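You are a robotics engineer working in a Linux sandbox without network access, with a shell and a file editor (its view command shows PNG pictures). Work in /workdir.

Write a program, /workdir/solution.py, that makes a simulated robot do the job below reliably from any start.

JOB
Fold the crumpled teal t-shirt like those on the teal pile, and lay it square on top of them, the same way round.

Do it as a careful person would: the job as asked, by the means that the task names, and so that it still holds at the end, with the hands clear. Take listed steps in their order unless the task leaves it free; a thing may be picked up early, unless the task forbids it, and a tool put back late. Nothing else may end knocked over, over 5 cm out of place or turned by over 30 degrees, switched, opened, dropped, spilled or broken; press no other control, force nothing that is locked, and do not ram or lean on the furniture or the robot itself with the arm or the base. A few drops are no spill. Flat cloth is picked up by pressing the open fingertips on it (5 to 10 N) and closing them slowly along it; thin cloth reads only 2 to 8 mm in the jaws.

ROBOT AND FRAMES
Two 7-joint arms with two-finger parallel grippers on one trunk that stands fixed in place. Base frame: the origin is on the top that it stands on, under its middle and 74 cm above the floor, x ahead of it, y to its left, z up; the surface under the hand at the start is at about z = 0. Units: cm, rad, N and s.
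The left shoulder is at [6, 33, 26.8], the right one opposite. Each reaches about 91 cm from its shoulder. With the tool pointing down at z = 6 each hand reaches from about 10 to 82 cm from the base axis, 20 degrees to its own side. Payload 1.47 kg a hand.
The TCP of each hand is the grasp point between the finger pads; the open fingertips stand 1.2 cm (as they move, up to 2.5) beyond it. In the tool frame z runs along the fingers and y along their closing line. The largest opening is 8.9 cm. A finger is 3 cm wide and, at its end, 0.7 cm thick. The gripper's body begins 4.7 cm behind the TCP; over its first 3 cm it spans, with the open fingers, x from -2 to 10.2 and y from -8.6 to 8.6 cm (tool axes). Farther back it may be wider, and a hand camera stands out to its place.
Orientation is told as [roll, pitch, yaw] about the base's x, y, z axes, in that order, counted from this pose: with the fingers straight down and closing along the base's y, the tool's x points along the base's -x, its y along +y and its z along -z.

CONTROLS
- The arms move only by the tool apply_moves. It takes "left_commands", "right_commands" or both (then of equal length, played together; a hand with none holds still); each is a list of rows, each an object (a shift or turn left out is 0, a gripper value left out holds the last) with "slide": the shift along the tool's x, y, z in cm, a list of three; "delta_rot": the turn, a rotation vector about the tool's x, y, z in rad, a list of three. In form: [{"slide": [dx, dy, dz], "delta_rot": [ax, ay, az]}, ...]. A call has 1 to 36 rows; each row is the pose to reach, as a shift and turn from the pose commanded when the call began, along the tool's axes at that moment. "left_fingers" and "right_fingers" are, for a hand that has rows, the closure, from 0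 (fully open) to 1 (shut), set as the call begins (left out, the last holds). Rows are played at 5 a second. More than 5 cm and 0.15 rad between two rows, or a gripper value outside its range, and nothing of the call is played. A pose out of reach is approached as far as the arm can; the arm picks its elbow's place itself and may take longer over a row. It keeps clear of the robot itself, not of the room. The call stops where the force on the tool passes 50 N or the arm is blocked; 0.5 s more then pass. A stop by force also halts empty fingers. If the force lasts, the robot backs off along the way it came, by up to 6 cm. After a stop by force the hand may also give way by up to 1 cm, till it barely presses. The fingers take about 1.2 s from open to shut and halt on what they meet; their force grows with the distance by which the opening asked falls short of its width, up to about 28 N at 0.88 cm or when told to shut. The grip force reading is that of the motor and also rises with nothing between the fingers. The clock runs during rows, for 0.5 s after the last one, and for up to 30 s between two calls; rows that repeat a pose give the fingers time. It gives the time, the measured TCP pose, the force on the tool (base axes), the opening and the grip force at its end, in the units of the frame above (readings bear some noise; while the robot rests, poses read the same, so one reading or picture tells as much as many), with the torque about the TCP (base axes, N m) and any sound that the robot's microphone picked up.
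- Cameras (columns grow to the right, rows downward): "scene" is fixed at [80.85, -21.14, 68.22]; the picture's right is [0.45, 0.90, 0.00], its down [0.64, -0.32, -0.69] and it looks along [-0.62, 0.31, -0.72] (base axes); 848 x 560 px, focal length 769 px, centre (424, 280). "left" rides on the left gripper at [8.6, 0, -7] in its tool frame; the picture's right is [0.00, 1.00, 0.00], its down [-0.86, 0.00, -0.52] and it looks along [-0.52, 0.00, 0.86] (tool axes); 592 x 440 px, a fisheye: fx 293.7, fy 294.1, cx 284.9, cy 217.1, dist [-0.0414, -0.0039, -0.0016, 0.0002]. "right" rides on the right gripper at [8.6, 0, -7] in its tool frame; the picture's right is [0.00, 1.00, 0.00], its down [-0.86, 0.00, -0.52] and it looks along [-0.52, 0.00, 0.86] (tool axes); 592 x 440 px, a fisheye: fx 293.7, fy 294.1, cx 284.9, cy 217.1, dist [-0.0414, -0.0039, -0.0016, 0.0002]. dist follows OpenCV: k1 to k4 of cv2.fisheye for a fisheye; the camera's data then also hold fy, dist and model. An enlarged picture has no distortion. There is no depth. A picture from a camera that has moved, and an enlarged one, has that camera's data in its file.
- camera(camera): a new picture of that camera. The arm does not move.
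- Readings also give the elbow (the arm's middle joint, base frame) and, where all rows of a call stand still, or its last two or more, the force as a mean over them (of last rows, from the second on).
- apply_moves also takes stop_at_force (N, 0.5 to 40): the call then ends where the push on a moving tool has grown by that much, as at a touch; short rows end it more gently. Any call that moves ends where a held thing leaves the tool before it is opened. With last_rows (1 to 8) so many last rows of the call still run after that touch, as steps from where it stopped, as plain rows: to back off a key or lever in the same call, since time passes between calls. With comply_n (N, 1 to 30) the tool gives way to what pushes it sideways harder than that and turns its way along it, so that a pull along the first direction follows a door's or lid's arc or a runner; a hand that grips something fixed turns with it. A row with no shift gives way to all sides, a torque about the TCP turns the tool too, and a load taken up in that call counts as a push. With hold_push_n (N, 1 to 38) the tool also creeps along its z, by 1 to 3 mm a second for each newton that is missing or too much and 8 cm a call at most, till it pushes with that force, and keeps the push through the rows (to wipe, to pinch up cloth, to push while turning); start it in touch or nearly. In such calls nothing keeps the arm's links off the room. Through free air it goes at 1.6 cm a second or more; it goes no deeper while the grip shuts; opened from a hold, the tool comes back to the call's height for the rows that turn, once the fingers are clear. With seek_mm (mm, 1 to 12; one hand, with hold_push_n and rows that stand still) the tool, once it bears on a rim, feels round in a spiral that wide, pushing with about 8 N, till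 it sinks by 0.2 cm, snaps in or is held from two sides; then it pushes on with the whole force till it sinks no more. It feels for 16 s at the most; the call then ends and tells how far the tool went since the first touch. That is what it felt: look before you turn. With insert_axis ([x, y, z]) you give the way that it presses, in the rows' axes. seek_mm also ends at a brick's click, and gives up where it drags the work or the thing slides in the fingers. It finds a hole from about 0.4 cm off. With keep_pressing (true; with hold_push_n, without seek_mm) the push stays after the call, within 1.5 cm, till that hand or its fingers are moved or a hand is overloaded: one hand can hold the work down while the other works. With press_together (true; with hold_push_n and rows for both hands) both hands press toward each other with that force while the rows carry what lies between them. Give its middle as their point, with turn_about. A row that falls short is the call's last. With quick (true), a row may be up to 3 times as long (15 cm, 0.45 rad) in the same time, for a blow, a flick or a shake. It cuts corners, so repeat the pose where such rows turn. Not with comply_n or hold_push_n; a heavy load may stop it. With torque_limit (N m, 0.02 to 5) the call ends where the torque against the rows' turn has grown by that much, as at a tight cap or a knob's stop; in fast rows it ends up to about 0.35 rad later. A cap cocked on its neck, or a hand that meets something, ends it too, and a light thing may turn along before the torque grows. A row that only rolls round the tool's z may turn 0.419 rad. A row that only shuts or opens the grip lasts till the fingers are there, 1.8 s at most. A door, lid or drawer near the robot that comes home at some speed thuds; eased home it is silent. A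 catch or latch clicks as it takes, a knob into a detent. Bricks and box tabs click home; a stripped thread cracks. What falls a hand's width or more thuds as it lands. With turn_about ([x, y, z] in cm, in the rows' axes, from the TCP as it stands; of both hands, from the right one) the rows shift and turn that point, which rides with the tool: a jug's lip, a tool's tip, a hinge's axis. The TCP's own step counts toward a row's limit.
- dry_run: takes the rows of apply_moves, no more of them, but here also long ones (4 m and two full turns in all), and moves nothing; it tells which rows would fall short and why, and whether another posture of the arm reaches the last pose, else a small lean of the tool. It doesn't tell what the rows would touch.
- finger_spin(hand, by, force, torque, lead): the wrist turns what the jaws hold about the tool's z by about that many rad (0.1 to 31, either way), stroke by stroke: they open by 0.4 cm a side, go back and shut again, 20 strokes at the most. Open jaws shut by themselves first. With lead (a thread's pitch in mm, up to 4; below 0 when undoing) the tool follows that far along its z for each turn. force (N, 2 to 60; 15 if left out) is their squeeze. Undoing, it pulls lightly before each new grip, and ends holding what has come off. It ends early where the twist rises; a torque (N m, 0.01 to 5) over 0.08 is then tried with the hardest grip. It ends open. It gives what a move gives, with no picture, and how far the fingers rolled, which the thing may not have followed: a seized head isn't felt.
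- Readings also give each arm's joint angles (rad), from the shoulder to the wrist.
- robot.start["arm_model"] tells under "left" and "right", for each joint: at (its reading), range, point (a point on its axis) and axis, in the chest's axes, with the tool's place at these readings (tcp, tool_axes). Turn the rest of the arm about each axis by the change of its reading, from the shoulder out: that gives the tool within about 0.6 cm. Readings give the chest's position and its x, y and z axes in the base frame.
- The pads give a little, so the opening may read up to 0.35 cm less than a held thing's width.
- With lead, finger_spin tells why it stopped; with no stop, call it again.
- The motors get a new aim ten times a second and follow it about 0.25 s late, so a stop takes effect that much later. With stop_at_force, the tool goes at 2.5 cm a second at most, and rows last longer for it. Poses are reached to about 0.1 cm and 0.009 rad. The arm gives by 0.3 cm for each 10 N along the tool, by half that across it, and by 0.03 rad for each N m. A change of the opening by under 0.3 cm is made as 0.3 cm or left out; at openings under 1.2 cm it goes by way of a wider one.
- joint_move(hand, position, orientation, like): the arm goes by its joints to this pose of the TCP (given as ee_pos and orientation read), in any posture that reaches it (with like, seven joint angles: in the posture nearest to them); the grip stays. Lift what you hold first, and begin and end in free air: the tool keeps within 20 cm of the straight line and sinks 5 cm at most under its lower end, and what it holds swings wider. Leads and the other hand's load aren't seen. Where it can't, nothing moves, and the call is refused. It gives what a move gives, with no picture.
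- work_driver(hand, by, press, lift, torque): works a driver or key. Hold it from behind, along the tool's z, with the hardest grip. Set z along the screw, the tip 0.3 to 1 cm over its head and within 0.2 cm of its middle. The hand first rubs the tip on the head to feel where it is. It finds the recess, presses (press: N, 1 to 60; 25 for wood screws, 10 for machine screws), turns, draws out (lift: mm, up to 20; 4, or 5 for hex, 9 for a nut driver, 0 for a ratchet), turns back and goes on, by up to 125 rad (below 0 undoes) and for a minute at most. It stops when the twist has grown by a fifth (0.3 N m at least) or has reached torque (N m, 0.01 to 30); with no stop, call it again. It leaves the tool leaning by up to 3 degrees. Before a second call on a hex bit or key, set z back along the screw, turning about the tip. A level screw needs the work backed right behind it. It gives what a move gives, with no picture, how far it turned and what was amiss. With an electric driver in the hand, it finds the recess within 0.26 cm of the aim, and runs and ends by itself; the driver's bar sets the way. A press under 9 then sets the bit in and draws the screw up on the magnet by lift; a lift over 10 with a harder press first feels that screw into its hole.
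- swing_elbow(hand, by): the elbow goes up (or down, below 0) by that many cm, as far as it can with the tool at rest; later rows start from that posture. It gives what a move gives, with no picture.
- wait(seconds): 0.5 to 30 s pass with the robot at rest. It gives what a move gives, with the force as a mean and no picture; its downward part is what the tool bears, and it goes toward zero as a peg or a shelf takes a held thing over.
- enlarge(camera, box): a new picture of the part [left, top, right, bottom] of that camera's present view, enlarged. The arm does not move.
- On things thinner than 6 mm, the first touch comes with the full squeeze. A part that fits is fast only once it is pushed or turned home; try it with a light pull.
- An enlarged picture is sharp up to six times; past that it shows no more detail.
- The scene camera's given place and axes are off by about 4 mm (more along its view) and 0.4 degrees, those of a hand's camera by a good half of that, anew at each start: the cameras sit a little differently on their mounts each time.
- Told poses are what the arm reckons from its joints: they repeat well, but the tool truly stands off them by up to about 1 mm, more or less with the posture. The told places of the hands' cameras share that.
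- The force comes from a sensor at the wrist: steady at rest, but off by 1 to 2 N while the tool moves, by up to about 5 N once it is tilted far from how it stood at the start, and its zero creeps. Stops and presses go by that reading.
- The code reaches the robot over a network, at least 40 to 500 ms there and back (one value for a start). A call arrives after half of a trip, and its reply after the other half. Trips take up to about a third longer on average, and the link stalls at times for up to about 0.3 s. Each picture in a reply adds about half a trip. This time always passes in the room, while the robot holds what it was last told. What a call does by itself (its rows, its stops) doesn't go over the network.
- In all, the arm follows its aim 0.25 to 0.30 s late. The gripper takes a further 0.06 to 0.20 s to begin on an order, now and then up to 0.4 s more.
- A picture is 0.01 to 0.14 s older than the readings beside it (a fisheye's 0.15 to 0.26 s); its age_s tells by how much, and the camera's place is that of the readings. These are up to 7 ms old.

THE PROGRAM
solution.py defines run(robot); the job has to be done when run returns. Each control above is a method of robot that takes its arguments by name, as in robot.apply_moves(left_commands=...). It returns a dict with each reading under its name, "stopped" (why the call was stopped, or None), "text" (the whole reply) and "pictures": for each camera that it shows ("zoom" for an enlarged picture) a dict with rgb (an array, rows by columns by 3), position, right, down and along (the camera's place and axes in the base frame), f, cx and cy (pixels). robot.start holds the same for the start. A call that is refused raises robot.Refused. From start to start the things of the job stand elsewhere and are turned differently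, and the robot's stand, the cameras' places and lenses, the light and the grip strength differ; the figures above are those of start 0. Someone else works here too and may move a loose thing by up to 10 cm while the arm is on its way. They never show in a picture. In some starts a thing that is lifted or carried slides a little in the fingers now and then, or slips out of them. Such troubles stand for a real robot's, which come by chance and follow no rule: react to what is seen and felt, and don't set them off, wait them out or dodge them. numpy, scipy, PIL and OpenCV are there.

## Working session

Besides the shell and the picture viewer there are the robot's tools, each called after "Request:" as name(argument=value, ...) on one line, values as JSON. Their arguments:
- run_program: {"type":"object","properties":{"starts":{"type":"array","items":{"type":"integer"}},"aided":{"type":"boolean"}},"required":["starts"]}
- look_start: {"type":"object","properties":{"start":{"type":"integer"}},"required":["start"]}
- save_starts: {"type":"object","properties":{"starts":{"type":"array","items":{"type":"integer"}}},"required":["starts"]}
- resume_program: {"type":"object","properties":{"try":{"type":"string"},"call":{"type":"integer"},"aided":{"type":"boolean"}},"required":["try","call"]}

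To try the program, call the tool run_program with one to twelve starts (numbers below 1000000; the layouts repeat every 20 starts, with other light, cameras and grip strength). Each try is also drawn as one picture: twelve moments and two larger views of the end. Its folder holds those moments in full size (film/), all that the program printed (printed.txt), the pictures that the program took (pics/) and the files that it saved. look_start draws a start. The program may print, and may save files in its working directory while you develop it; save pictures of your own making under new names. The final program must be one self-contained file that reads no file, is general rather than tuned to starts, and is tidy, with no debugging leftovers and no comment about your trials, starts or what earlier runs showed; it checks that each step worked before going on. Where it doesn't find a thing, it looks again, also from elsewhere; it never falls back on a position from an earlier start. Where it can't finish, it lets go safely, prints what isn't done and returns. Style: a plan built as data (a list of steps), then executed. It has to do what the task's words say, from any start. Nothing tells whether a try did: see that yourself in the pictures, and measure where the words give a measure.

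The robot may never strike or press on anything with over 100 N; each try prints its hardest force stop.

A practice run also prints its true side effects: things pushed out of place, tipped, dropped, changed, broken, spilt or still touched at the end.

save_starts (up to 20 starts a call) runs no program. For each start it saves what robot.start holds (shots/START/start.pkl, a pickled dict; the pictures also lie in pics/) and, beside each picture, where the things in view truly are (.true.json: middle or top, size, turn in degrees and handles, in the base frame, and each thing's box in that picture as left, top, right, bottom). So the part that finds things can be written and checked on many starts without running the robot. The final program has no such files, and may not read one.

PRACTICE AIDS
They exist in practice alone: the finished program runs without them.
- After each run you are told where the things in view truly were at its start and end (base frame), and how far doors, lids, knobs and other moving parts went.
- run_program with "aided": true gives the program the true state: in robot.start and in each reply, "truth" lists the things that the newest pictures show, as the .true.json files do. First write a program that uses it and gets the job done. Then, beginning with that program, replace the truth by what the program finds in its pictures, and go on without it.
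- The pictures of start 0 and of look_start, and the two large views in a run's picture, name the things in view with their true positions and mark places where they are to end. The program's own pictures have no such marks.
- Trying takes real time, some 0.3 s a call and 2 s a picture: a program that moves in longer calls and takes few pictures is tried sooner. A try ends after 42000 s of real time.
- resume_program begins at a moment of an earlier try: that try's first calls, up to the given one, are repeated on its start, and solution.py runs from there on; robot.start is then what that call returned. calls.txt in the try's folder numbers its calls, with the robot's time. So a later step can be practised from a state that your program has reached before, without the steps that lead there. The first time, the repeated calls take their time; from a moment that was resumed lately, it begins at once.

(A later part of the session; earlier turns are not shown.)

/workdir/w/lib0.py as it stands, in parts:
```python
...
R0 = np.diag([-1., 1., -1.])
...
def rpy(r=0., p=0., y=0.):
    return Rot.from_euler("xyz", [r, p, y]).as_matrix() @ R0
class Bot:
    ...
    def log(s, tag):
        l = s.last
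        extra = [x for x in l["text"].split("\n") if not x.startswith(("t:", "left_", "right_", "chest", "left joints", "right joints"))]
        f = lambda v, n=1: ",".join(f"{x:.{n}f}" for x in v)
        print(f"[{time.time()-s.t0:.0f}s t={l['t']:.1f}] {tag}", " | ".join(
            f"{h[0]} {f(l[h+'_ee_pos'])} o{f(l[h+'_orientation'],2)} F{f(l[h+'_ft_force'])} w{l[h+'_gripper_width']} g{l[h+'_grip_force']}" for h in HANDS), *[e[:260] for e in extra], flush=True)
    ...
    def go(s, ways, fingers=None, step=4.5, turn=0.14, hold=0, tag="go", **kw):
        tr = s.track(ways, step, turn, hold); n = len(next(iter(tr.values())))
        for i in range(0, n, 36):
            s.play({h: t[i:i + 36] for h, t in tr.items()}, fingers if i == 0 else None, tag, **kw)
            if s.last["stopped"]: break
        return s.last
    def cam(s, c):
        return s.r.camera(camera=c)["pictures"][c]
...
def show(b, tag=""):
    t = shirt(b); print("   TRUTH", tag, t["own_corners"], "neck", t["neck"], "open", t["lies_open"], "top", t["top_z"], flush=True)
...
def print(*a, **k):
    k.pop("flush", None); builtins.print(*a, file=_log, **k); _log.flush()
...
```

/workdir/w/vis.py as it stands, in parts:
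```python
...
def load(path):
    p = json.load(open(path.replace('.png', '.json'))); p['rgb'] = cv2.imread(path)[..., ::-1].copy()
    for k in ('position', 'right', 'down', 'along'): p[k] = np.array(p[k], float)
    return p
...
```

View /workdir/w/o.jpg

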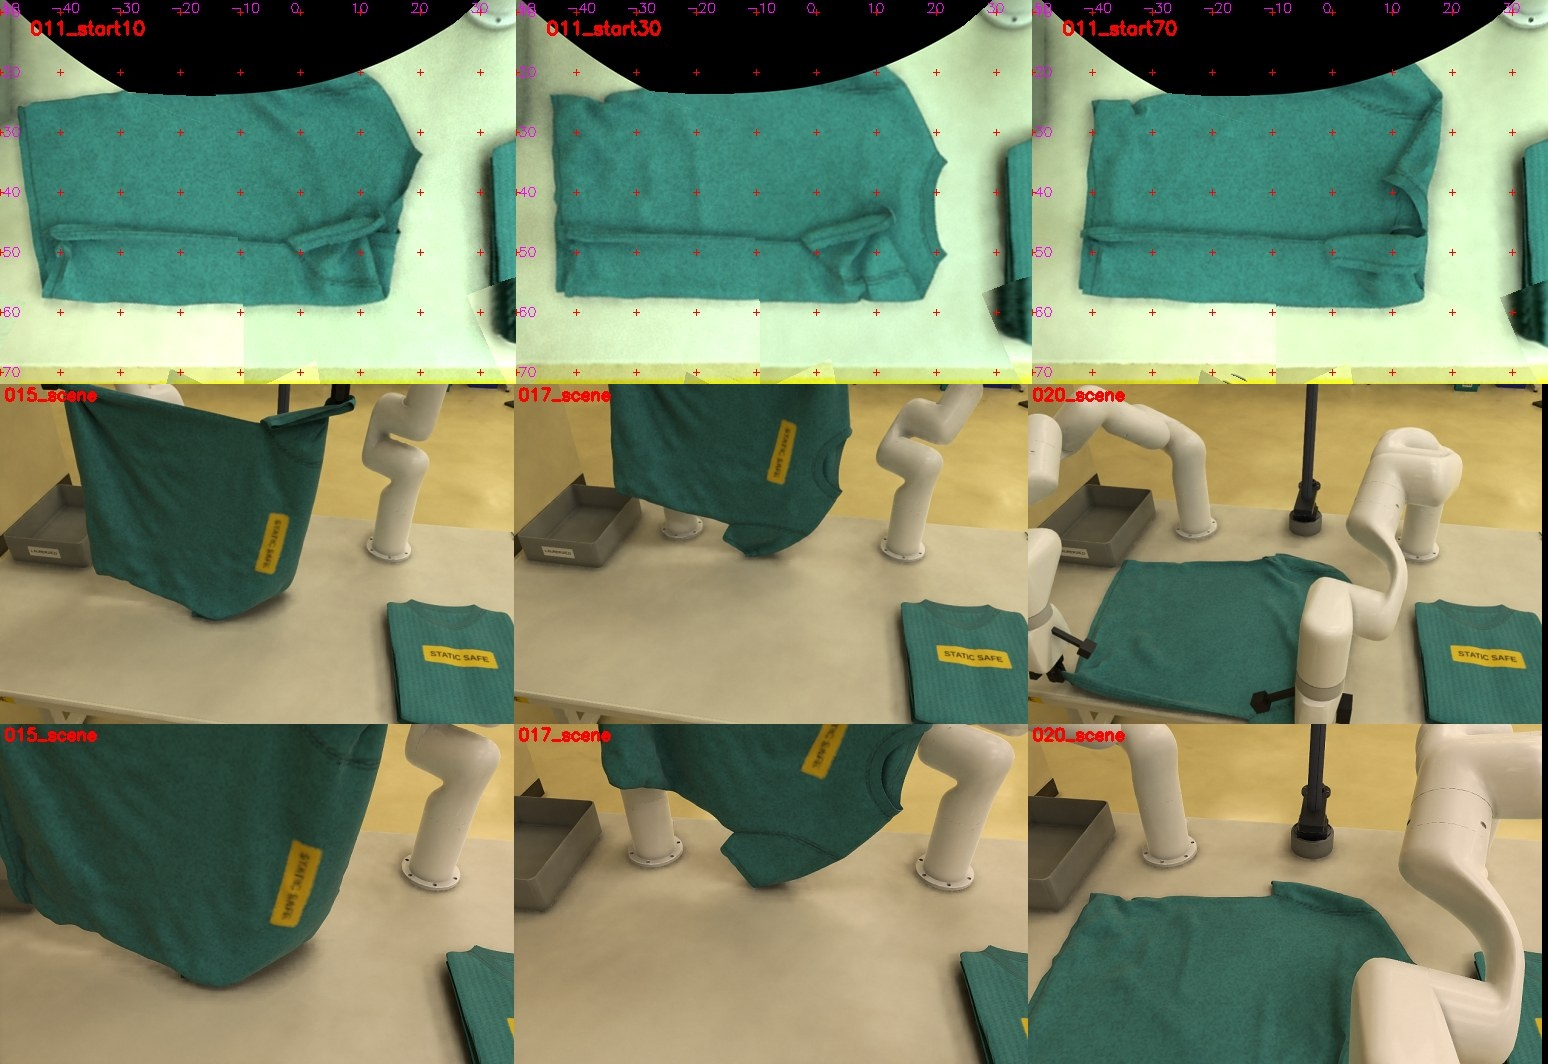

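```bash
cd /workdir; ls; ls w; cat w/lib0.py
```

```text
pics
runs
shots
solution.py
start0
w
e.py
lib0.py
m_left.jpg
m_right.jpg
m_scene.jpg
mont.py
o.jpg
o1.jpg
o2.jpg
ov.py
vis.py
import time
import numpy as np, cv2
from scipy.spatial.transform import Rotation as Rot, Slerp
R0 = np.diag([-1., 1., -1.])
HANDS = ("left", "right")
def rpy(r=0., p=0., y=0.):
    return Rot.from_euler("xyz", [r, p, y]).as_matrix() @ R0
class Bot:
    def __init__(s, robot):
        s.r = robot; s.last = robot.start; s.t0 = time.time()
    def pos(s, h): return np.array(s.last[h + "_ee_pos"], float)
    def rot(s, h): return rpy(*s.last[h + "_orientation"])
    def log(s, tag):
        l = s.last
        extra = [x for x in l["text"].split("\n") if not x.startswith(("t:", "left_", "right_", "chest", "left joints", "right joints"))]
        f = lambda v, n=1: ",".join(f"{x:.{n}f}" for x in v)
        print(f"[{time.time()-s.t0:.0f}s t={l['t']:.1f}] {tag}", " | ".join(
            f"{h[0]} {f(l[h+'_ee_pos'])} o{f(l[h+'_orientation'],2)} F{f(l[h+'_ft_force'])} w{l[h+'_gripper_width']} g{l[h+'_grip_force']}" for h in HANDS), *[e[:260] for e in extra], flush=True)
    def rows(s, h, poses):
        p0, r0 = s.pos(h), s.rot(h)
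        return [{"slide": (r0.T @ (p - p0)).tolist(), "delta_rot": Rot.from_matrix(r0.T @ r).as_rotvec().tolist()} for p, r in poses]
    def play(s, tracks, fingers=None, tag="", **kw):
        a = {h + "_commands": s.rows(h, t) for h, t in tracks.items()}
        for h, f in (fingers or {}).items(): a[h + "_fingers"] = f
        s.last = s.r.apply_moves(**a, **kw); s.log(tag); return s.last
    def track(s, ways, step=4.5, turn=0.14, hold=0):
        """ways: hand -> list of (pos, rot or None); equal length."""
        cur = {h: (s.pos(h), s.rot(h)) for h in ways}; out = {h: [] for h in ways}
        for i in range(len(next(iter(ways.values())))):
            nxt = {h: (np.array(w[i][0], float), cur[h][1] if w[i][1] is None else w[i][1]) for h, w in ways.items()}
            n = max(1, *[int(np.ceil(max(np.linalg.norm(nxt[h][0] - cur[h][0]) / step, Rot.from_matrix(cur[h][1].T @ nxt[h][1]).magnitude() / turn))) for h in ways])
            for h in ways:
                rv = Rot.from_matrix(cur[h][1].T @ nxt[h][1]).as_rotvec()
                for k in range(1, n + 1):
                    out[h].append((cur[h][0] + (nxt[h][0] - cur[h][0]) * k / n, cur[h][1] @ Rot.from_rotvec(rv * k / n).as_matrix()))
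            cur = nxt
        for h in ways: out[h] += [out[h][-1]] * hold
        return out
    def go(s, ways, fingers=None, step=4.5, turn=0.14, hold=0, tag="go", **kw):
        tr = s.track(ways, step, turn, hold); n = len(next(iter(tr.values())))
        for i in range(0, n, 36):
            s.play({h: t[i:i + 36] for h, t in tr.items()}, fingers if i == 0 else None, tag, **kw)
            if s.last["stopped"]: break
        return s.last
    def cam(s, c):
        return s.r.camera(camera=c)["pictures"][c]
    def zoom(s, c, box):
        return s.r.enlarge(camera=c, box=box)["pictures"]["zoom"]
def shirt(b):
    for t in b.last.get("truth") or []:
        if t["name"] == "teal t-shirt": b.truth = t
    return b.truth
def show(b, tag=""):
    t = shirt(b); print("   TRUTH", tag, t["own_corners"], "neck", t["neck"], "open", t["lies_open"], "top", t["top_z"], flush=True)
def yaw_for(close_dir, near=0.):
    """yaw whose closing line lies along close_dir (xy), nearest to near"""
    a = np.arctan2(close_dir[1], close_dir[0]) - np.pi / 2
    return (a - near + np.pi / 2) % np.pi - np.pi / 2 + near
def unit(v):
    v = np.array(v, float); return v / np.linalg.norm(v)
def perp(v): return np.array([-v[1], v[0]])
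def P(xy, z): return np.array([xy[0], xy[1], z], float)
import os, re
START = int((re.findall(r"start(\d+)", os.getcwd()) or [0])[0])
def lean(R, d, a):
    """tip the fingers toward the level direction d by a"""
    d = unit([d[0], d[1], 0]); return Rot.from_rotvec(np.cross([0, 0, -1.], d) * a).as_matrix() @ R
def quiet_end(n=1500):
    print("." * n)
import builtins
_log = open("log.txt", "a")
def print(*a, **k):
    k.pop("flush", None); builtins.print(*a, file=_log, **k); _log.flush()
def hold(b, fingers, n=2, tag="hold", **kw):
    return b.play({h: [(b.pos(h), b.rot(h))] * n for h in fingers}, fingers, tag, **kw)
def F(b, h): return np.array(b.last[h + "_ft_force"])
def stretch(b, limit=2.0, step=1.5, most=85):
    for _ in range(14):
        pl, pr = b.pos("left"), b.pos("right"); d = unit(pl - pr)
        ten = (F(b, "right") - F(b, "left")) @ d / 2
        print("   span %.1f tension %.2f" % (np.linalg.norm(pl - pr), ten))
        if ten > limit or np.linalg.norm(pl - pr) > most or min(b.last[h + "_gripper_width"] for h in HANDS) < 0.1: break
        s = step * (2 if ten < 0.35 else 1)
        b.go({"left": [(pl + d * s, None)], "right": [(pr - d * s, None)]}, tag="stretch")
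SHOULDER = {"left": np.array([6., 33, 26.8]), "right": np.array([6., -33, 26.8])}
def stretch_of(h, p, R):
    z = R[:, 2]; d = np.array(p) - 24.7 * z - SHOULDER[h]; a = d @ z
    return np.hypot(a, np.linalg.norm(d - a * z) - 7.6)
def reachable(h, p, R, most=62.5):
    out = np.array(p) - SHOULDER[h]
    for a in np.arange(0, 1.6, 0.02):
        Rl = lean(R, out, a)
        if stretch_of(h, p, Rl) <= most: return Rl
    return Rl
def tip(h, p, R):
    """pose that puts the shut fingertips at p"""
    R = reachable(h, np.array(p, float) - 2.5 * R[:, 2], R); return (np.array(p, float) - 2.5 * R[:, 2], R)
def survey(b, yl=12, yr=-24, x=42):
    b.go({"left": [([x, yl, 40], rpy(0, 0.35, 0))], "right": [([x, yr, 40], rpy(0, 0.35, 0))]}, {"left": 0, "right": 0}, hold=1, tag="survey")
    b.cam("left"); b.cam("right"); show(b)
L90, R90 = rpy(0, 0, np.pi / 2), rpy(0, 0, -np.pi / 2)
YL = lambda c: rpy(0, 0, yaw_for(c, 1.57)); YR = lambda c: rpy(0, 0, yaw_for(c, -1.57))
def grab(b, h, xy, z, R, f=0.5):
    b.go({h: [(P(xy, z + 5), R), (P(xy, z), R)]}, {h: f}, step=4)
    hold(b, {h: 1.0}, 4, "close")
def release(b, hands, f=0.65, back=6):
    hold(b, {h: f for h in hands}, 2, "open")
    b.go({h: [(b.pos(h) - b.rot(h)[:, 2] * 4, None), (b.pos(h) - b.rot(h)[:, 2] * 4 + [0, 0, back], None)] for h in hands}, tag="back")
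def look(b, x=50):
    R = rpy(0, 0.35, 0)
    b.go({"left": [([x, 12, 38], R)], "right": [([x, -28, 38], R)]}, {"left": 0, "right": 0}, hold=1, tag="look")
    b.cam("left"); b.cam("right"); show(b)
    b.go({"left": [([x - 8, 16, 38], R)], "right": [([x - 8, -24, 38], R)]}, hold=1, tag="look")
    b.cam("left"); b.cam("right")
def heap_hang(b, where):
    t = shirt(b); oc = np.array(t["own_corners"]); neck = np.array(t["neck"])
    ax = unit((oc[3] - neck)[:2]); n = perp(ax)
    al, pe, z, ang = {"end": (-1.9, 0.6, 8.0, -0.3), "mid": (-6.7, 3.3, 6.9, -0.25), "mid2": (-10, 3.7, 5.9, 0.15), "arm": (-13.9, 3.2, 5.4, 0.2)}[where]
    g = oc[3][:2] + al * ax + pe * n
    a = np.arctan2(ax[1], ax[0]) + ang; c = perp([np.cos(a), np.sin(a)])
    hem = oc[0][:2] + 0.5 * ax
    b.go({"left": [(P(g, 14), YL(c))], "right": [(P(hem + [-5, -40], 22), YR(n))]}, {"left": 0.55, "right": 0.5})
    grab(b, "left", g, z, YL(c), 0.55); b.cam("left")
    up = oc[3][:2] + [-17, 2]
    b.go({"left": [(P(g, 14), None), (P(up, 20), None)], "right": [(P(hem + [-5, -32], 20), None), (P(hem + [0, -3], 10), None)]}, {"left": 1.0}); show(b); b.cam("scene")
    hem = np.array(shirt(b)["own_corners"])[0][:2] + 0.5 * ax
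    grab(b, "right", hem, 2.7, YR(n)); b.cam("right")
    b.go({"left": [([36, 14, 35], None), ([36, 13, 54], L90)], "right": [(P(hem + [0, -12], 15), None), ([36, -38, 54], R90)]}, {"right": 1.0}, hold=1)
    stretch(b, 1.0, 1.0); show(b); b.cam("scene")
```

```bash
cd /workdir; cat w/e.py; echo ------; cat w/vis.py; echo -----; cat w/mont.py; echo ----; cat w/ov.py; ls runs
```

```text
def run(robot):
    b = Bot(robot); V = START // 20
    where, tau = [("end", 0), ("end", 0.15), ("mid", 0), ("mid", 0.15), ("mid2", 0), ("arm", 0)][V]
    heap_hang(b, where)
    span = np.linalg.norm(b.pos("left") - b.pos("right")) - 1
    out = {"end": 8, "mid": 5, "mid2": 3, "arm": 0}[where]
    xc = 46; yh = -42; fl = xc + 13.5
    FR = np.array([xc + 21, yh]); FL = np.array([xc + 21 + out, yh + np.sqrt(span ** 2 - out ** 2)])
    m = np.array([np.cos(tau), -np.sin(tau)]); dh = (FR - FL) @ m + out * 0
    def at(Fp, h):
        p = P(Fp - m * h * 1.05, max(h, 1.5)); p[0] = max(p[0], 16); return p
    L = lambda p, a=0, f=0: tip("left", p, lean(lean(L90, [0, -1], a), [1, 0], f)); R = lambda p, a=0, f=0: tip("right", p, lean(lean(R90, [0, 1], a), [1, 0], f))
    e = span * np.sin(tau) * 0.9
    hs = [62, 50, 38, 25, 12]
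    lw = [L(at(FL, h), min(0.6, max(0, h - 35) / 45)) for h in hs]
    rw = [R(at(FR, h + e - out * (1 - h / 62)), min(0.7, max(0, h + e - 35) / 45)) for h in hs]
    b.go({"left": lw[:1], "right": rw[:1]}, hold=3); show(b); b.cam("scene")
    b.go({"left": lw[1:] + [L(P(FL, 3))], "right": rw[1:] + [R(P(FR, 2))]}); show(b); b.cam("scene")
    aR = FR[0] - (fl - 1.5); aL = FL[0] - fl
    lw, rw = [], []
    for th in np.linspace(0, np.pi, 7)[1:]:
        lw.append(L([fl + aL * np.cos(th), FL[1], 2 + 0.8 * aL * np.sin(th)], 0, 0.6 * th / np.pi))
        rw.append(R([fl - 1.5 + aR * np.cos(th), FR[1], 2 + 0.8 * aR * np.sin(th)], 0, 0.6 * th / np.pi))
    b.go({"left": lw, "right": rw}, step=3); b.cam("scene")
    release(b, HANDS); look(b)
------
import json, numpy as np, cv2
def load(path):
    p = json.load(open(path.replace('.png', '.json'))); p['rgb'] = cv2.imread(path)[..., ::-1].copy()
    for k in ('position', 'right', 'down', 'along'): p[k] = np.array(p[k], float)
    return p
def project(p, P):
    d = np.asarray(P, float) - p['position']
    x, y, z = d @ p['right'], d @ p['down'], d @ p['along']
    if p.get('model') == 'fisheye':
        r = np.hypot(x, y) + 1e-9; th = np.arctan2(r, z); k = p['dist']
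        t = th * (1 + k[0]*th**2 + k[1]*th**4 + k[2]*th**6 + k[3]*th**8)
        u = p['cx'] + p['f'] * t * x / r; v = p['cy'] + p['fy'] * t * y / r
        bad = th > 1.25
    else:
        bad = z < 1; z = np.maximum(z, 1); u = p['cx'] + p['f'] * x / z; v = p['cy'] + p.get('fy', p['f']) * y / z
    return np.where(bad, -1e4, u), np.where(bad, -1e4, v)
def ortho(p, z=0., xr=(-20, 85), yr=(-85, 85), s=6):
    """rows = x (robot at the top), columns = y"""
    X, Y = np.meshgrid(np.arange(xr[0], xr[1], 1/s), np.arange(yr[0], yr[1], 1/s), indexing='ij')
    u, v = project(p, np.stack([X, Y, np.full_like(X, z)], -1))
    return cv2.remap(p['rgb'], u.astype('f4'), v.astype('f4'), cv2.INTER_CUBIC)
def grid(im, xr, yr, s, step=10):
    im = im.copy()
    for x in range(int(np.ceil(xr[0]/step))*step, int(xr[1]), step):
        for y in range(int(np.ceil(yr[0]/step))*step, int(yr[1]), step):
            cv2.drawMarker(im, (int((y-yr[0])*s), int((x-xr[0])*s)), (255, 0, 0), 0, 6)
        cv2.putText(im, str(x), (2, int((x-xr[0])*s)+4), 0, 0.45, (255, 0, 255), 1)
    for y in range(int(np.ceil(yr[0]/step))*step, int(yr[1]), step):
        cv2.putText(im, str(y), (int((y-yr[0])*s)-10, 12), 0, 0.45, (255, 0, 255), 1)
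    return im
def save(path, im): cv2.imwrite(path, np.ascontiguousarray(im[..., ::-1]))
def grey(p):
    g = np.log(p['rgb'].astype('f4').sum(2) + 20)
    return cv2.GaussianBlur(g, (0, 0), 0.8) - cv2.GaussianBlur(g, (0, 0), 5)
def sweep(ps, xr, yr, s=5, zs=np.arange(-1, 11, 0.25), sig=0.6):
    X, Y = np.meshgrid(np.arange(xr[0], xr[1], 1/s), np.arange(yr[0], yr[1], 1/s), indexing='ij')
    gs = [grey(p) for p in ps]; cost = []
    B = lambda a: cv2.GaussianBlur(a, (0, 0), sig * s)
    for z in zs:
        W = []
        for p, g in zip(ps, gs):
            u, v = project(p, np.stack([X, Y, np.full_like(X, z)], -1))
            w = cv2.remap(g, u.astype('f4'), v.astype('f4'), cv2.INTER_LINEAR)
            w = w - B(w); W.append(w / np.sqrt(B(w * w) + 1e-5))
        c = [B(W[i] * W[j]) for i in range(len(W)) for j in range(i)]
        cost.append(np.mean(c, 0))
    cost = np.array(cost); return zs[cost.argmax(0)], cost.max(0), X, Y
-----
import sys, cv2, numpy as np
def mont(paths, out, cols=3, h=None):
    ims = [cv2.imread(p) if isinstance(p, str) else p for p in paths]
    h = h or min(592, max(i.shape[0] for i in ims))
    o = []
    for p, i in zip(paths, ims):
        i = cv2.resize(i, (int(i.shape[1]*h/i.shape[0]), h), interpolation=cv2.INTER_AREA)
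        if isinstance(p, str): cv2.putText(i, p.split('/')[-1][:-4], (4, 16), 0, 0.55, (0, 0, 255), 2)
        o.append(i)
    rows = [np.hstack(o[k:k+cols]) for k in range(0, len(o), cols)]
    W = max(r.shape[1] for r in rows)
    cv2.imwrite(out, np.vstack([np.pad(r, ((0, 0), (0, W-r.shape[1]), (0, 0))) for r in rows]), [cv2.IMWRITE_JPEG_QUALITY, 88])
if __name__ == '__main__':
    mont(sys.argv[3:], '/workdir/w/o.jpg', int(sys.argv[1]), int(sys.argv[2]))
----
import sys, glob, os
sys.path.insert(0, '/workdir/w')
from vis import *
from mont import mont
def pair(run, k=-1, xr=(8, 72), yr=(-50, 36), s=6, z=0.8):
    """top view from the k-th look (4 pictures each)"""
    fs = sorted(glob.glob(f'{run}/pics/*_left.png') + glob.glob(f'{run}/pics/*_right.png'))
    ps = [(f, load(f)) for f in fs]
    ps = [(f, p) for f, p in ps if p['position'][2] > 40 and p['along'][2] < -0.9 and '000_' not in f]
    g = [p for f, p in ps[4 * k:][:4]] if k != -1 else [p for f, p in ps[-4:]]
    o = [ortho(p, z, xr, yr, s).astype('f4') for p in g]
    best = np.zeros(o[0].shape[:2]) - 1e9; im = np.zeros_like(o[0])
    X, Y = np.meshgrid(np.arange(xr[0], xr[1], 1/s), np.arange(yr[0], yr[1], 1/s), indexing='ij')
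    for p, w in zip(g, o):
        tl = (w[..., 1] > 1.3 * w[..., 0]) & (w[..., 1] > 45); w = w * (np.array([60, 135, 120]) / np.median(w[tl], 0))
        u, v = project(p, np.stack([X, Y, 0 * X], -1))
        sc = -np.hypot(u - p['cx'], v - p['cy']) - 1000 * (v < 2) - 500 * ((v > 255) & (abs(abs(u - p['cx']) - 150) < 70))
        m = sc > best; im[m] = w[m]; best[m] = sc[m]
    im = grid(np.clip(im, 0, 255).astype('u1'), xr, yr, s)
    cv2.putText(im, os.path.basename(run), (30, 34), 0, 0.6, (255, 0, 0), 2)
    return np.ascontiguousarray(im[..., ::-1])
if __name__ == '__main__':
    k = int(sys.argv[1]); ims = []
    for r in sys.argv[2:]:
        try: ims.append(pair(r, k))
        except Exception as e: print(r, e)
    mont(ims, '/workdir/w/o.jpg', 3 if len(ims) != 4 else 2)
002_start1
003_start0
004_start0
005_start10
005_start2
005_start7
006_start2
007_start10
008_start10
008_start110
008_start130
008_start30
008_start50
008_start70
008_start90
009_start10
010_start10
010_start12
010_start17
010_start5
011_start10
011_start110
011_start30
011_start50
011_start70
011_start90
```

```bash
cd /workdir; python w/ov.py -1 runs/011_start10 runs/011_start30; cat runs/011_start30/log.txt | cut -c1-260 | tail -50; cat runs/011_start30/calls.txt | tail -30
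```

```text
[2s t=3.5] go l 47.8,2.4,14.0 o-0.00,0.00,1.11 F0.0,0.5,0.1 w4.01 g0.1 | r 53.4,-38.8,22.0 o-0.00,-0.00,-1.73 F0.3,0.0,-0.3 w4.41 g0.0
[9s t=4.8] go l 47.8,2.4,8.0 o0.00,0.00,1.11 F0.1,0.0,0.2 w4.01 g0.1 | r 53.4,-38.8,21.9 o-0.00,-0.00,-1.73 F0.1,0.1,-0.1 w4.41 g0.1
[54s t=7.2] close l 47.8,2.5,8.0 o-0.00,0.00,1.11 F0.0,0.0,0.0 w0.25 g27.9 | r 53.4,-38.8,21.9 o-0.00,-0.00,-1.73 F0.0,0.0,0.0 w4.41 g0.0
[120s t=9.9] go l 31.7,6.3,20.0 o-0.00,-0.00,1.11 F-0.1,0.0,-0.3 w0.25 g27.7 | r 58.5,-1.8,10.1 o-0.00,-0.01,-1.73 F0.0,-0.1,-0.1 w4.41 g0.0
   TRUTH  [[58.4, 0.7, 0.2], [53.9, 3.4, 0.2], [53.7, 0.2, 0.5], [32.6, 7.9, 18.9]] neck [41.4, -22.3, 0.8] open 0.28 top 18.9
[152s t=11.5] go l 31.7,6.2,20.0 o-0.00,0.00,1.11 F0.1,-0.1,-0.3 w0.25 g27.6 | r 58.5,1.2,2.8 o0.00,0.01,-1.73 F0.0,0.6,0.9 w4.45 g0.4
[206s t=13.9] close l 31.7,6.2,20.0 o-0.00,-0.00,1.11 F-0.1,-0.2,-0.2 w0.25 g27.9 | r 58.5,1.3,2.9 o0.00,0.01,-1.73 F-0.1,0.1,2.8 w0.32 g27.8
[306s t=18.2] go l 36.2,12.9,54.0 o0.00,0.00,1.57 F0.0,-0.5,-0.6 w0.25 g28.2 | r 36.1,-38.0,53.9 o0.00,0.00,-1.57 F0.0,0.3,-0.7 w0.29 g27.8
   span 50.9 tension 0.40
[323s t=19.2] stretch l 36.2,13.9,54.0 o0.00,0.00,1.56 F-0.1,-0.7,-0.4 w0.25 g27.5 | r 36.1,-39.0,54.0 o0.00,0.00,-1.57 F0.1,0.6,-0.7 w0.29 g27.9
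   span 52.9 tension 0.65
[338s t=20.1] stretch l 36.2,14.9,54.0 o0.00,0.00,1.56 F0.0,-1.0,-0.7 w0.25 g28.0 | r 36.1,-39.9,54.0 o0.00,0.00,-1.57 F0.1,1.1,-0.5 w0.29 g28.2
   span 54.8 tension 1.05
   TRUTH  [[36.2, -40.8, 51.6], [33.7, -45.1, 7.7], [32.5, -12.9, 0.4], [36.2, 16.9, 52.9]] neck [30.1, 7.4, 18.1] open 0.15 top 53.3
[387s t=23.1] go l 16.0,22.3,64.1 o-0.00,0.59,1.57 F-0.4,-0.3,-0.3 w0.25 g28.1 | r 15.9,-32.8,71.2 o0.07,0.70,-1.52 F0.0,0.5,-1.2 w0.29 g28.5
   TRUTH  [[16.1, -32.0, 68.9], [15.0, -35.0, 26.9], [13.1, -4.1, 0.1], [16.0, 23.3, 62.1]] neck [14.1, 19.4, 28.9] open 0.11 top 72.2
[526s t=29.2] go l 74.6,10.9,5.5 o-0.09,0.04,1.56 F-0.5,-0.7,-0.1 w0.25 g27.6 | r 67.0,-42.5,4.6 o0.00,-0.00,-1.57 F-0.1,0.4,0.0 w0.29 g27.5
   TRUTH  [[67.0, -43.3, 2.2], [23.9, -43.9, 0.2], [17.0, -0.7, 0.1], [74.7, 12.8, 4.4]] neck [42.7, 20.0, 0.2] open 0.89 top 4.4
[659s t=34.4] go l 42.6,11.2,3.9 o-0.60,0.00,1.57 F-0.5,-0.4,0.1 w0.25 g28.2 | r 47.6,-41.9,4.1 o0.59,0.00,-1.57 F0.2,0.0,0.1 w0.29 g27.4
[698s t=36.4] open l 42.6,11.3,3.9 o-0.60,0.00,1.57 F-0.4,-0.4,-0.1 w3.12 g0.1 | r 47.6,-41.9,4.1 o0.59,0.00,-1.57 F0.1,0.0,0.2 w3.08 g0.0
[728s t=38.1] back l 40.2,11.2,13.2 o-0.61,-0.00,1.57 F-0.5,-0.3,-0.1 w3.12 g0.0 | r 45.3,-41.9,13.4 o0.60,-0.00,-1.57 F-0.1,0.0,0.1 w3.08 g0.1
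[731s t=40.8] look l 47.9,11.8,32.3 o-0.07,0.19,0.35 F-0.3,-0.2,-0.2 w8.87 g0.1 | r 48.8,-31.4,31.8 o0.09,0.18,-0.38 F0.2,0.1,0.0 w8.83 g0.0 right hand out of reach, approached as far as the arm can: row 10 (row 10: joint 6 at its end (1 is at the shoulder); s
   TRUTH  [[46.7, -42.5, 1.8], [24.1, -44.2, 0.2], [17.0, -0.7, 0.1], [42.2, 12.1, 3.8]] neck [42.6, 20.2, 0.2] open 0.68 top 4.6
[735s t=42.6] look l 46.4,12.9,33.7 o-0.05,0.23,0.26 F0.1,-0.2,-0.1 w8.87 g0.0 | r 48.0,-30.7,32.4 o0.07,0.19,-0.34 F0.1,-0.2,0.0 w8.83 g0.0 right hand out of reach, approached as far as the arm can: row 1 (row 1: joint 5, 6 at its end (1 is at the shoulder); 
1 3.5 s apply_moves
2 4.8 s apply_moves
3 7.2 s apply_moves
4 7.3 s camera
5 9.9 s apply_moves
6 10.1 s camera
7 11.5 s apply_moves
8 13.9 s apply_moves
9 14.0 s camera
10 18.2 s apply_moves
11 19.2 s apply_moves
12 20.1 s apply_moves
13 20.2 s camera
14 23.1 s apply_moves
15 23.2 s camera
16 29.2 s apply_moves
17 29.4 s camera
18 34.4 s apply_moves
19 34.6 s camera
20 36.4 s apply_moves
21 38.1 s apply_moves
22 40.8 s apply_moves
23 41.0 s camera
24 41.2 s camera
25 42.6 s apply_moves
26 42.8 s camera
27 43.0 s camera
```

View /workdir/w/o.jpg

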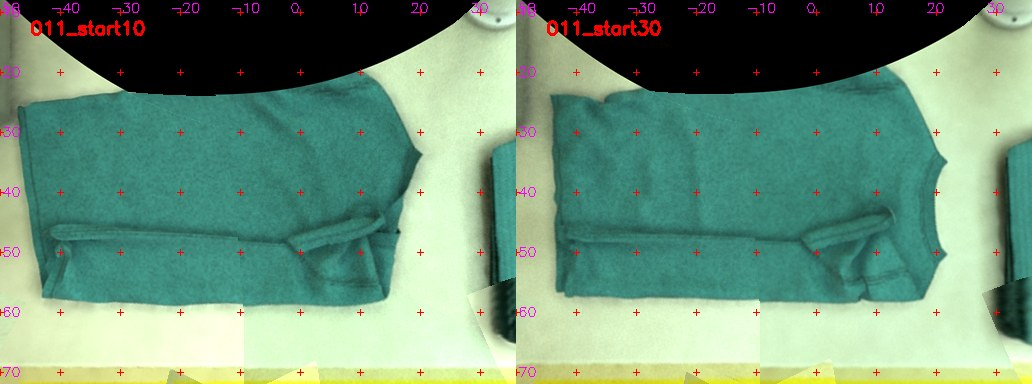

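View /workdir/start0/pics/000_scene.png

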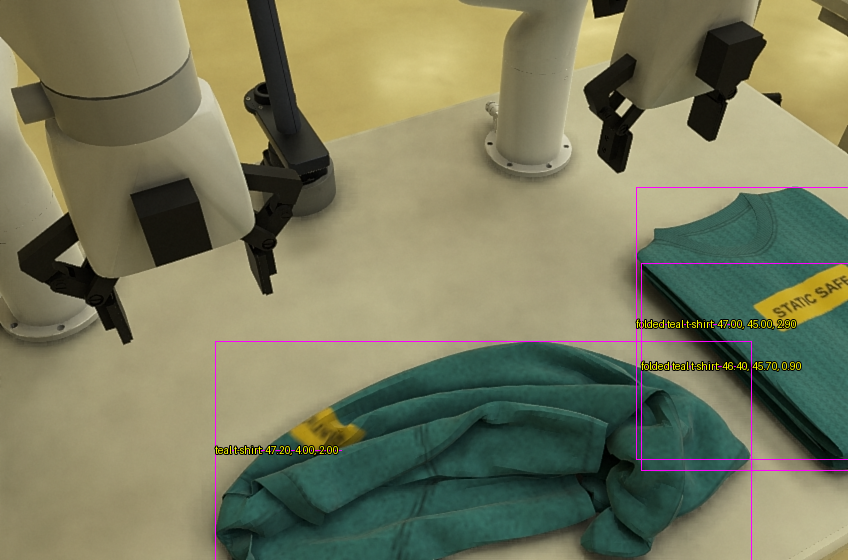

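```bash
cd /workdir; ls runs/011_start30/pics | head -50; ls runs/011_start30 runs/011_start30/film; cat runs/011_start30/pics/000_scene.json | head -40
```

```text
000_left.json
000_left.png
000_right.json
000_right.png
000_scene.json
000_scene.png
005_left.json
005_left.png
007_scene.json
007_scene.png
010_right.json
010_right.png
015_scene.json
015_scene.png
017_scene.json
017_scene.png
020_scene.json
020_scene.png
023_scene.json
023_scene.png
028_left.json
028_left.png
029_right.json
029_right.png
031_left.json
031_left.png
032_right.json
032_right.png
runs/011_start30:
calls.txt
film
film.png
log.txt
pics
printed.txt
solution.py

runs/011_start30/film:
00_0s.png
01_7s.png
02_10s.png
03_18s.png
04_20s.png
05_23s.png
06_29s.png
07_29s.png
08_34s.png
09_35s.png
10_41s.png
11_43s.png
{"position": [91.22, 4.86, 64.86], "right": [-0.1258, 0.9921, 0.0], "down": [0.654, 0.083, -0.752], "along": [-0.746, -0.0946, -0.6592], "f": 769.3, "cx": 424.0, "cy": 280.0, "age_s": 0.088}
```

```bash
cd /workdir; python w/mont.py 2 480 runs/011_start30/pics/0{15,17,20,23}_scene.png
```

```text
(no output)
```

View /workdir/w/o.jpg

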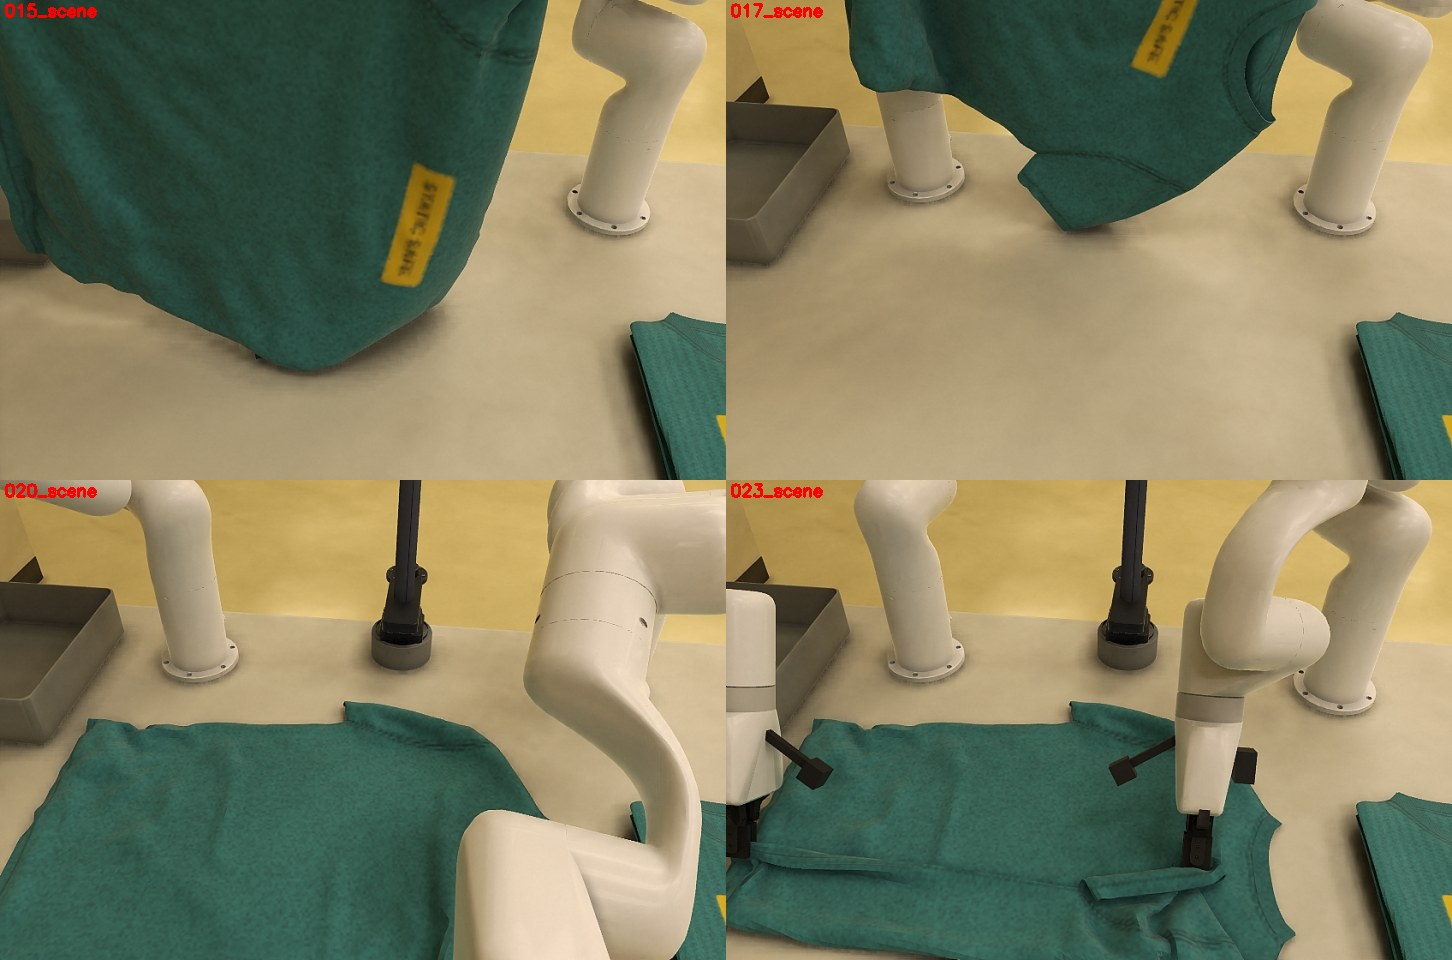

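```bash
cd /workdir; python -c "
import pickle
s=pickle.load(open('shots/10/start.pkl','rb'))
print(s.keys())
import json
print(json.dumps(s['arm_model'])[:3000])
print(s['left_joint angles'], s['right_joint angles'])
print(open('shots/10/pics/000_scene.true.json').read()[:2500])
"; grep -h "out of reach" runs/011*/log.txt | cut -c150-520
```

```text
dict_keys(['stopped', 'text', 't', 'left_ee_pos', 'left_orientation', 'left_ft_force', 'left_torque', 'left_gripper_width', 'left_grip_force', 'left_joint angles', 'left_elbow', 'right_ee_pos', 'right_orientation', 'right_ft_force', 'right_torque', 'right_gripper_width', 'right_grip_force', 'right_joint angles', 'right_elbow', 'chest position', 'chest axes', 'pictures', 'arm_model'])
{"left": {"at": [0.67998, -0.25307, -0.24888, 2.18672, -0.06789, 1.20271, -2.67838], "range": [[-3.05433, 3.05433], [-2.02458, 2.05949], [-3.05433, 3.05433], [-0.05236, 3.15905], [-3.05433, 3.05433], [-1.65806, 3.10669], [-3.05433, 3.05433]], "point": [[6.0, 33.0, 0.0], [6.0, 33.0, 0.0], [0.3, 37.61, 28.37], [4.94, 35.52, 29.64], [36.25, 20.47, 24.48], [36.25, 20.47, 24.48], [43.04, 17.1, 14.77]], "axis": [[0.0, 0.0, -1.0], [0.6288, 0.7775, 0.0], [0.1946, -0.1574, -0.9682], [0.424, 0.9035, -0.0617], [-0.8344, 0.4163, 0.3613], [0.447, 0.8945, 0.0017], [0.0006, -0.0022, 1.0]], "slides": [false, false, false, false, false, false, false], "tcp": [43.03, 17.13, -0.21], "tool_axes": [[-1.0, 0.0002, 0.0006], [0.0003, 1.0, 0.0022], [-0.0006, 0.0022, -1.0]]}, "right": {"at": [1.21091, -0.21939, -0.69639, 2.13489, -0.15027, 1.18019, -2.55761], "range": [[-3.05433, 3.05433], [-2.02458, 2.05949], [-3.05433, 3.05433], [-0.05236, 3.15905], [-3.05433, 3.05433], [-1.65806, 3.10669], [-3.05433, 3.05433]], "point": [[6.0, -33.0, 0.0], [6.0, -33.0, 0.0], [3.75, -38.97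, 28.6], [8.29, -36.48, 29.48], [37.78, -18.36, 23.52], [37.78, -18.36, 23.52], [44.11, -14.16, 13.82]], "axis": [[0.0, 0.0, 1.0], [-0.936, 0.3521, 0.0], [-0.0766, -0.2037, 0.976], [-0.4976, 0.8561, 0.1396], [0.7711, 0.5103, -0.3807], [-0.5514, 0.8342, 0.0012], [-0.0007, 0.001, -1.0]], "slides": [false, false, false, false, false, false, false], "tcp": [44.1, -14.15, -1.16], "tool_axes": [[-1.0, -0.0001, 0.0007], [-0.0001, 1.0, 0.001], [-0.0007, 0.001, -1.0]]}}
[0.681, -0.253, -0.25, 2.187, -0.068, 1.203, -2.679] [1.211, -0.22, -0.696, 2.135, -0.15, 1.18, -2.557]
{"time_s": 0.0, "things": [{"name": "teal t-shirt", "centre": [45.5, -2.1, 2.0], "corners": [[38.6, -25.6, 2.1], [48.0, -30.1, 0.8], [56.0, 20.5, 0.7], [48.1, 18.6, 1.9]], "top_z": 8.9, "own_corners": [[58.3, 0.7, 0.2], [53.9, 3.4, 0.2], [53.7, 0.1, 0.5], [48.7, 4.2, 6.8]], "lies_open": 0.26, "neck": [43.7, -26.8, 0.8], "box": [201, 335, 559, 500]}, {"name": "folded teal t-shirt", "centre": [47.0, 45.0, 2.9], "size": [28.6, 37.2, 2.0], "yaw": 91.0, "tilt": 0, "foot_top_z": [2.0, 3.9], "box": [638, 354, 848, 560]}, {"name": "folded teal t-shirt", "centre": [46.4, 45.7, 0.9], "size": [28.6, 37.2, 2.0], "yaw": 89.0, "tilt": 0, "foot_top_z": [-0.4, 2.2], "box": [650, 481, 690, 560]}]}
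and out of reach, approached as far as the arm can: row 10 (row 10: joint 1, 5, 6 at its end (1 is at the shoulder); short by 0.3 cm and 0.017 rad)
d out of reach, approached as far as the arm can: row 1 (row 1: joint 1, 5, 6 at its end (1 is at the shoulder); short by 2.4 cm and 0.087 rad)
nd out of reach, approached as far as the arm can: row 10 (row 10: joint 6 at its end (1 is at the shoulder); short by 0.5 cm and 0.035 rad)
nd out of reach, approached as far as the arm can: row 1 (row 1: joint 5, 6 at its end (1 is at the shoulder); short by 1.7 cm and 0.07 rad)
and out of reach, approached as far as the arm can: row 10 (row 10: joint 6 at its end (1 is at the shoulder); short by 0.7 cm and 0.035 rad)
d out of reach, approached as far as the arm can: row 1 (row 1: joint 1, 6 at its end (1 is at the shoulder); short by 1.9 cm and 0.07 rad)
```

```bash
cd /workdir; cat > w/e.py <<'EOF'
def euler(R): return Rot.from_matrix(R @ R0).as_euler("xyz").tolist()
def joints(b): print("    J", np.round(b.last["left_joint angles"], 2), np.round(b.last["right_joint angles"], 2))
def look2(b, x=38, yl=12, yr=-38, dx=8):
    RL, RR = rpy(0, 0.35, np.pi / 2), rpy(0, 0.35, -np.pi / 2)
    b.go({"left": [([x + dx / 2, yl, 38], RL)], "right": [([x + dx / 2, yr, 38], RR)]}, {"left": 0, "right": 0}, hold=1, tag="look"); joints(b)
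    b.cam("left"); b.cam("right"); show(b)
    b.go({"left": [([x - dx / 2, yl, 38], RL)], "right": [([x - dx / 2, yr, 38], RR)]}, hold=1, tag="look"); joints(b)
    b.cam("left"); b.cam("right")
def run(robot):
    b = Bot(robot); joints(b)
    look2(b)
    for h, y, yaw in (("left", 12, 1.57), ("right", -38, -1.57)):
        like = [0.5, -0.2, 0, 2.1, 0, 1.2, -1] if h == "left" else [0, -0.2, 0, 2.1, 0, 1.2, -1]
        try:
            b.last = robot.joint_move(hand=h, position=[38, y, 38], orientation=[0, 0.35, yaw], like=like); b.log("jm"); joints(b)
        except robot.Refused as e: print(e)
    look2(b)
EOF
cat w/lib0.py w/e.py > solution.py
```

```text
(no output)
```

Request:
resume_program(try="011_start30", call=21, aided=true)

```text
start 30: the program ran to its end; ended at 54 s after 14 calls; force stops 0; side effects: none; picture: runs/012_start30/film.png
truly, at the start (base frame, cm): teal t-shirt middle [45.5, -2.1, 2.0], its own corners (two of the hem, then the upper outer ends) [[58.3, 0.7, 0.2], [53.9, 3.4, 0.2], [53.7, 0.1, 0.5], [48.7, 4.2, 6.8]], the middle of its top edge [43.7, -26.8, 0.8], 26% lying open; folded teal t-shirt middle [47.0, 45.0, 2.9], turned 91.0 degrees
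truly, at the end (base frame, cm): teal t-shirt middle [40.4, -9.1, 0.7], its own corners (two of the hem, then the upper outer ends) [[46.7, -42.5, 1.8], [24.1, -44.2, 0.2], [17.0, -0.7, 0.1], [42.2, 12.1, 3.8]], the middle of its top edge [42.6, 20.2, 0.2], 68% lying open
```

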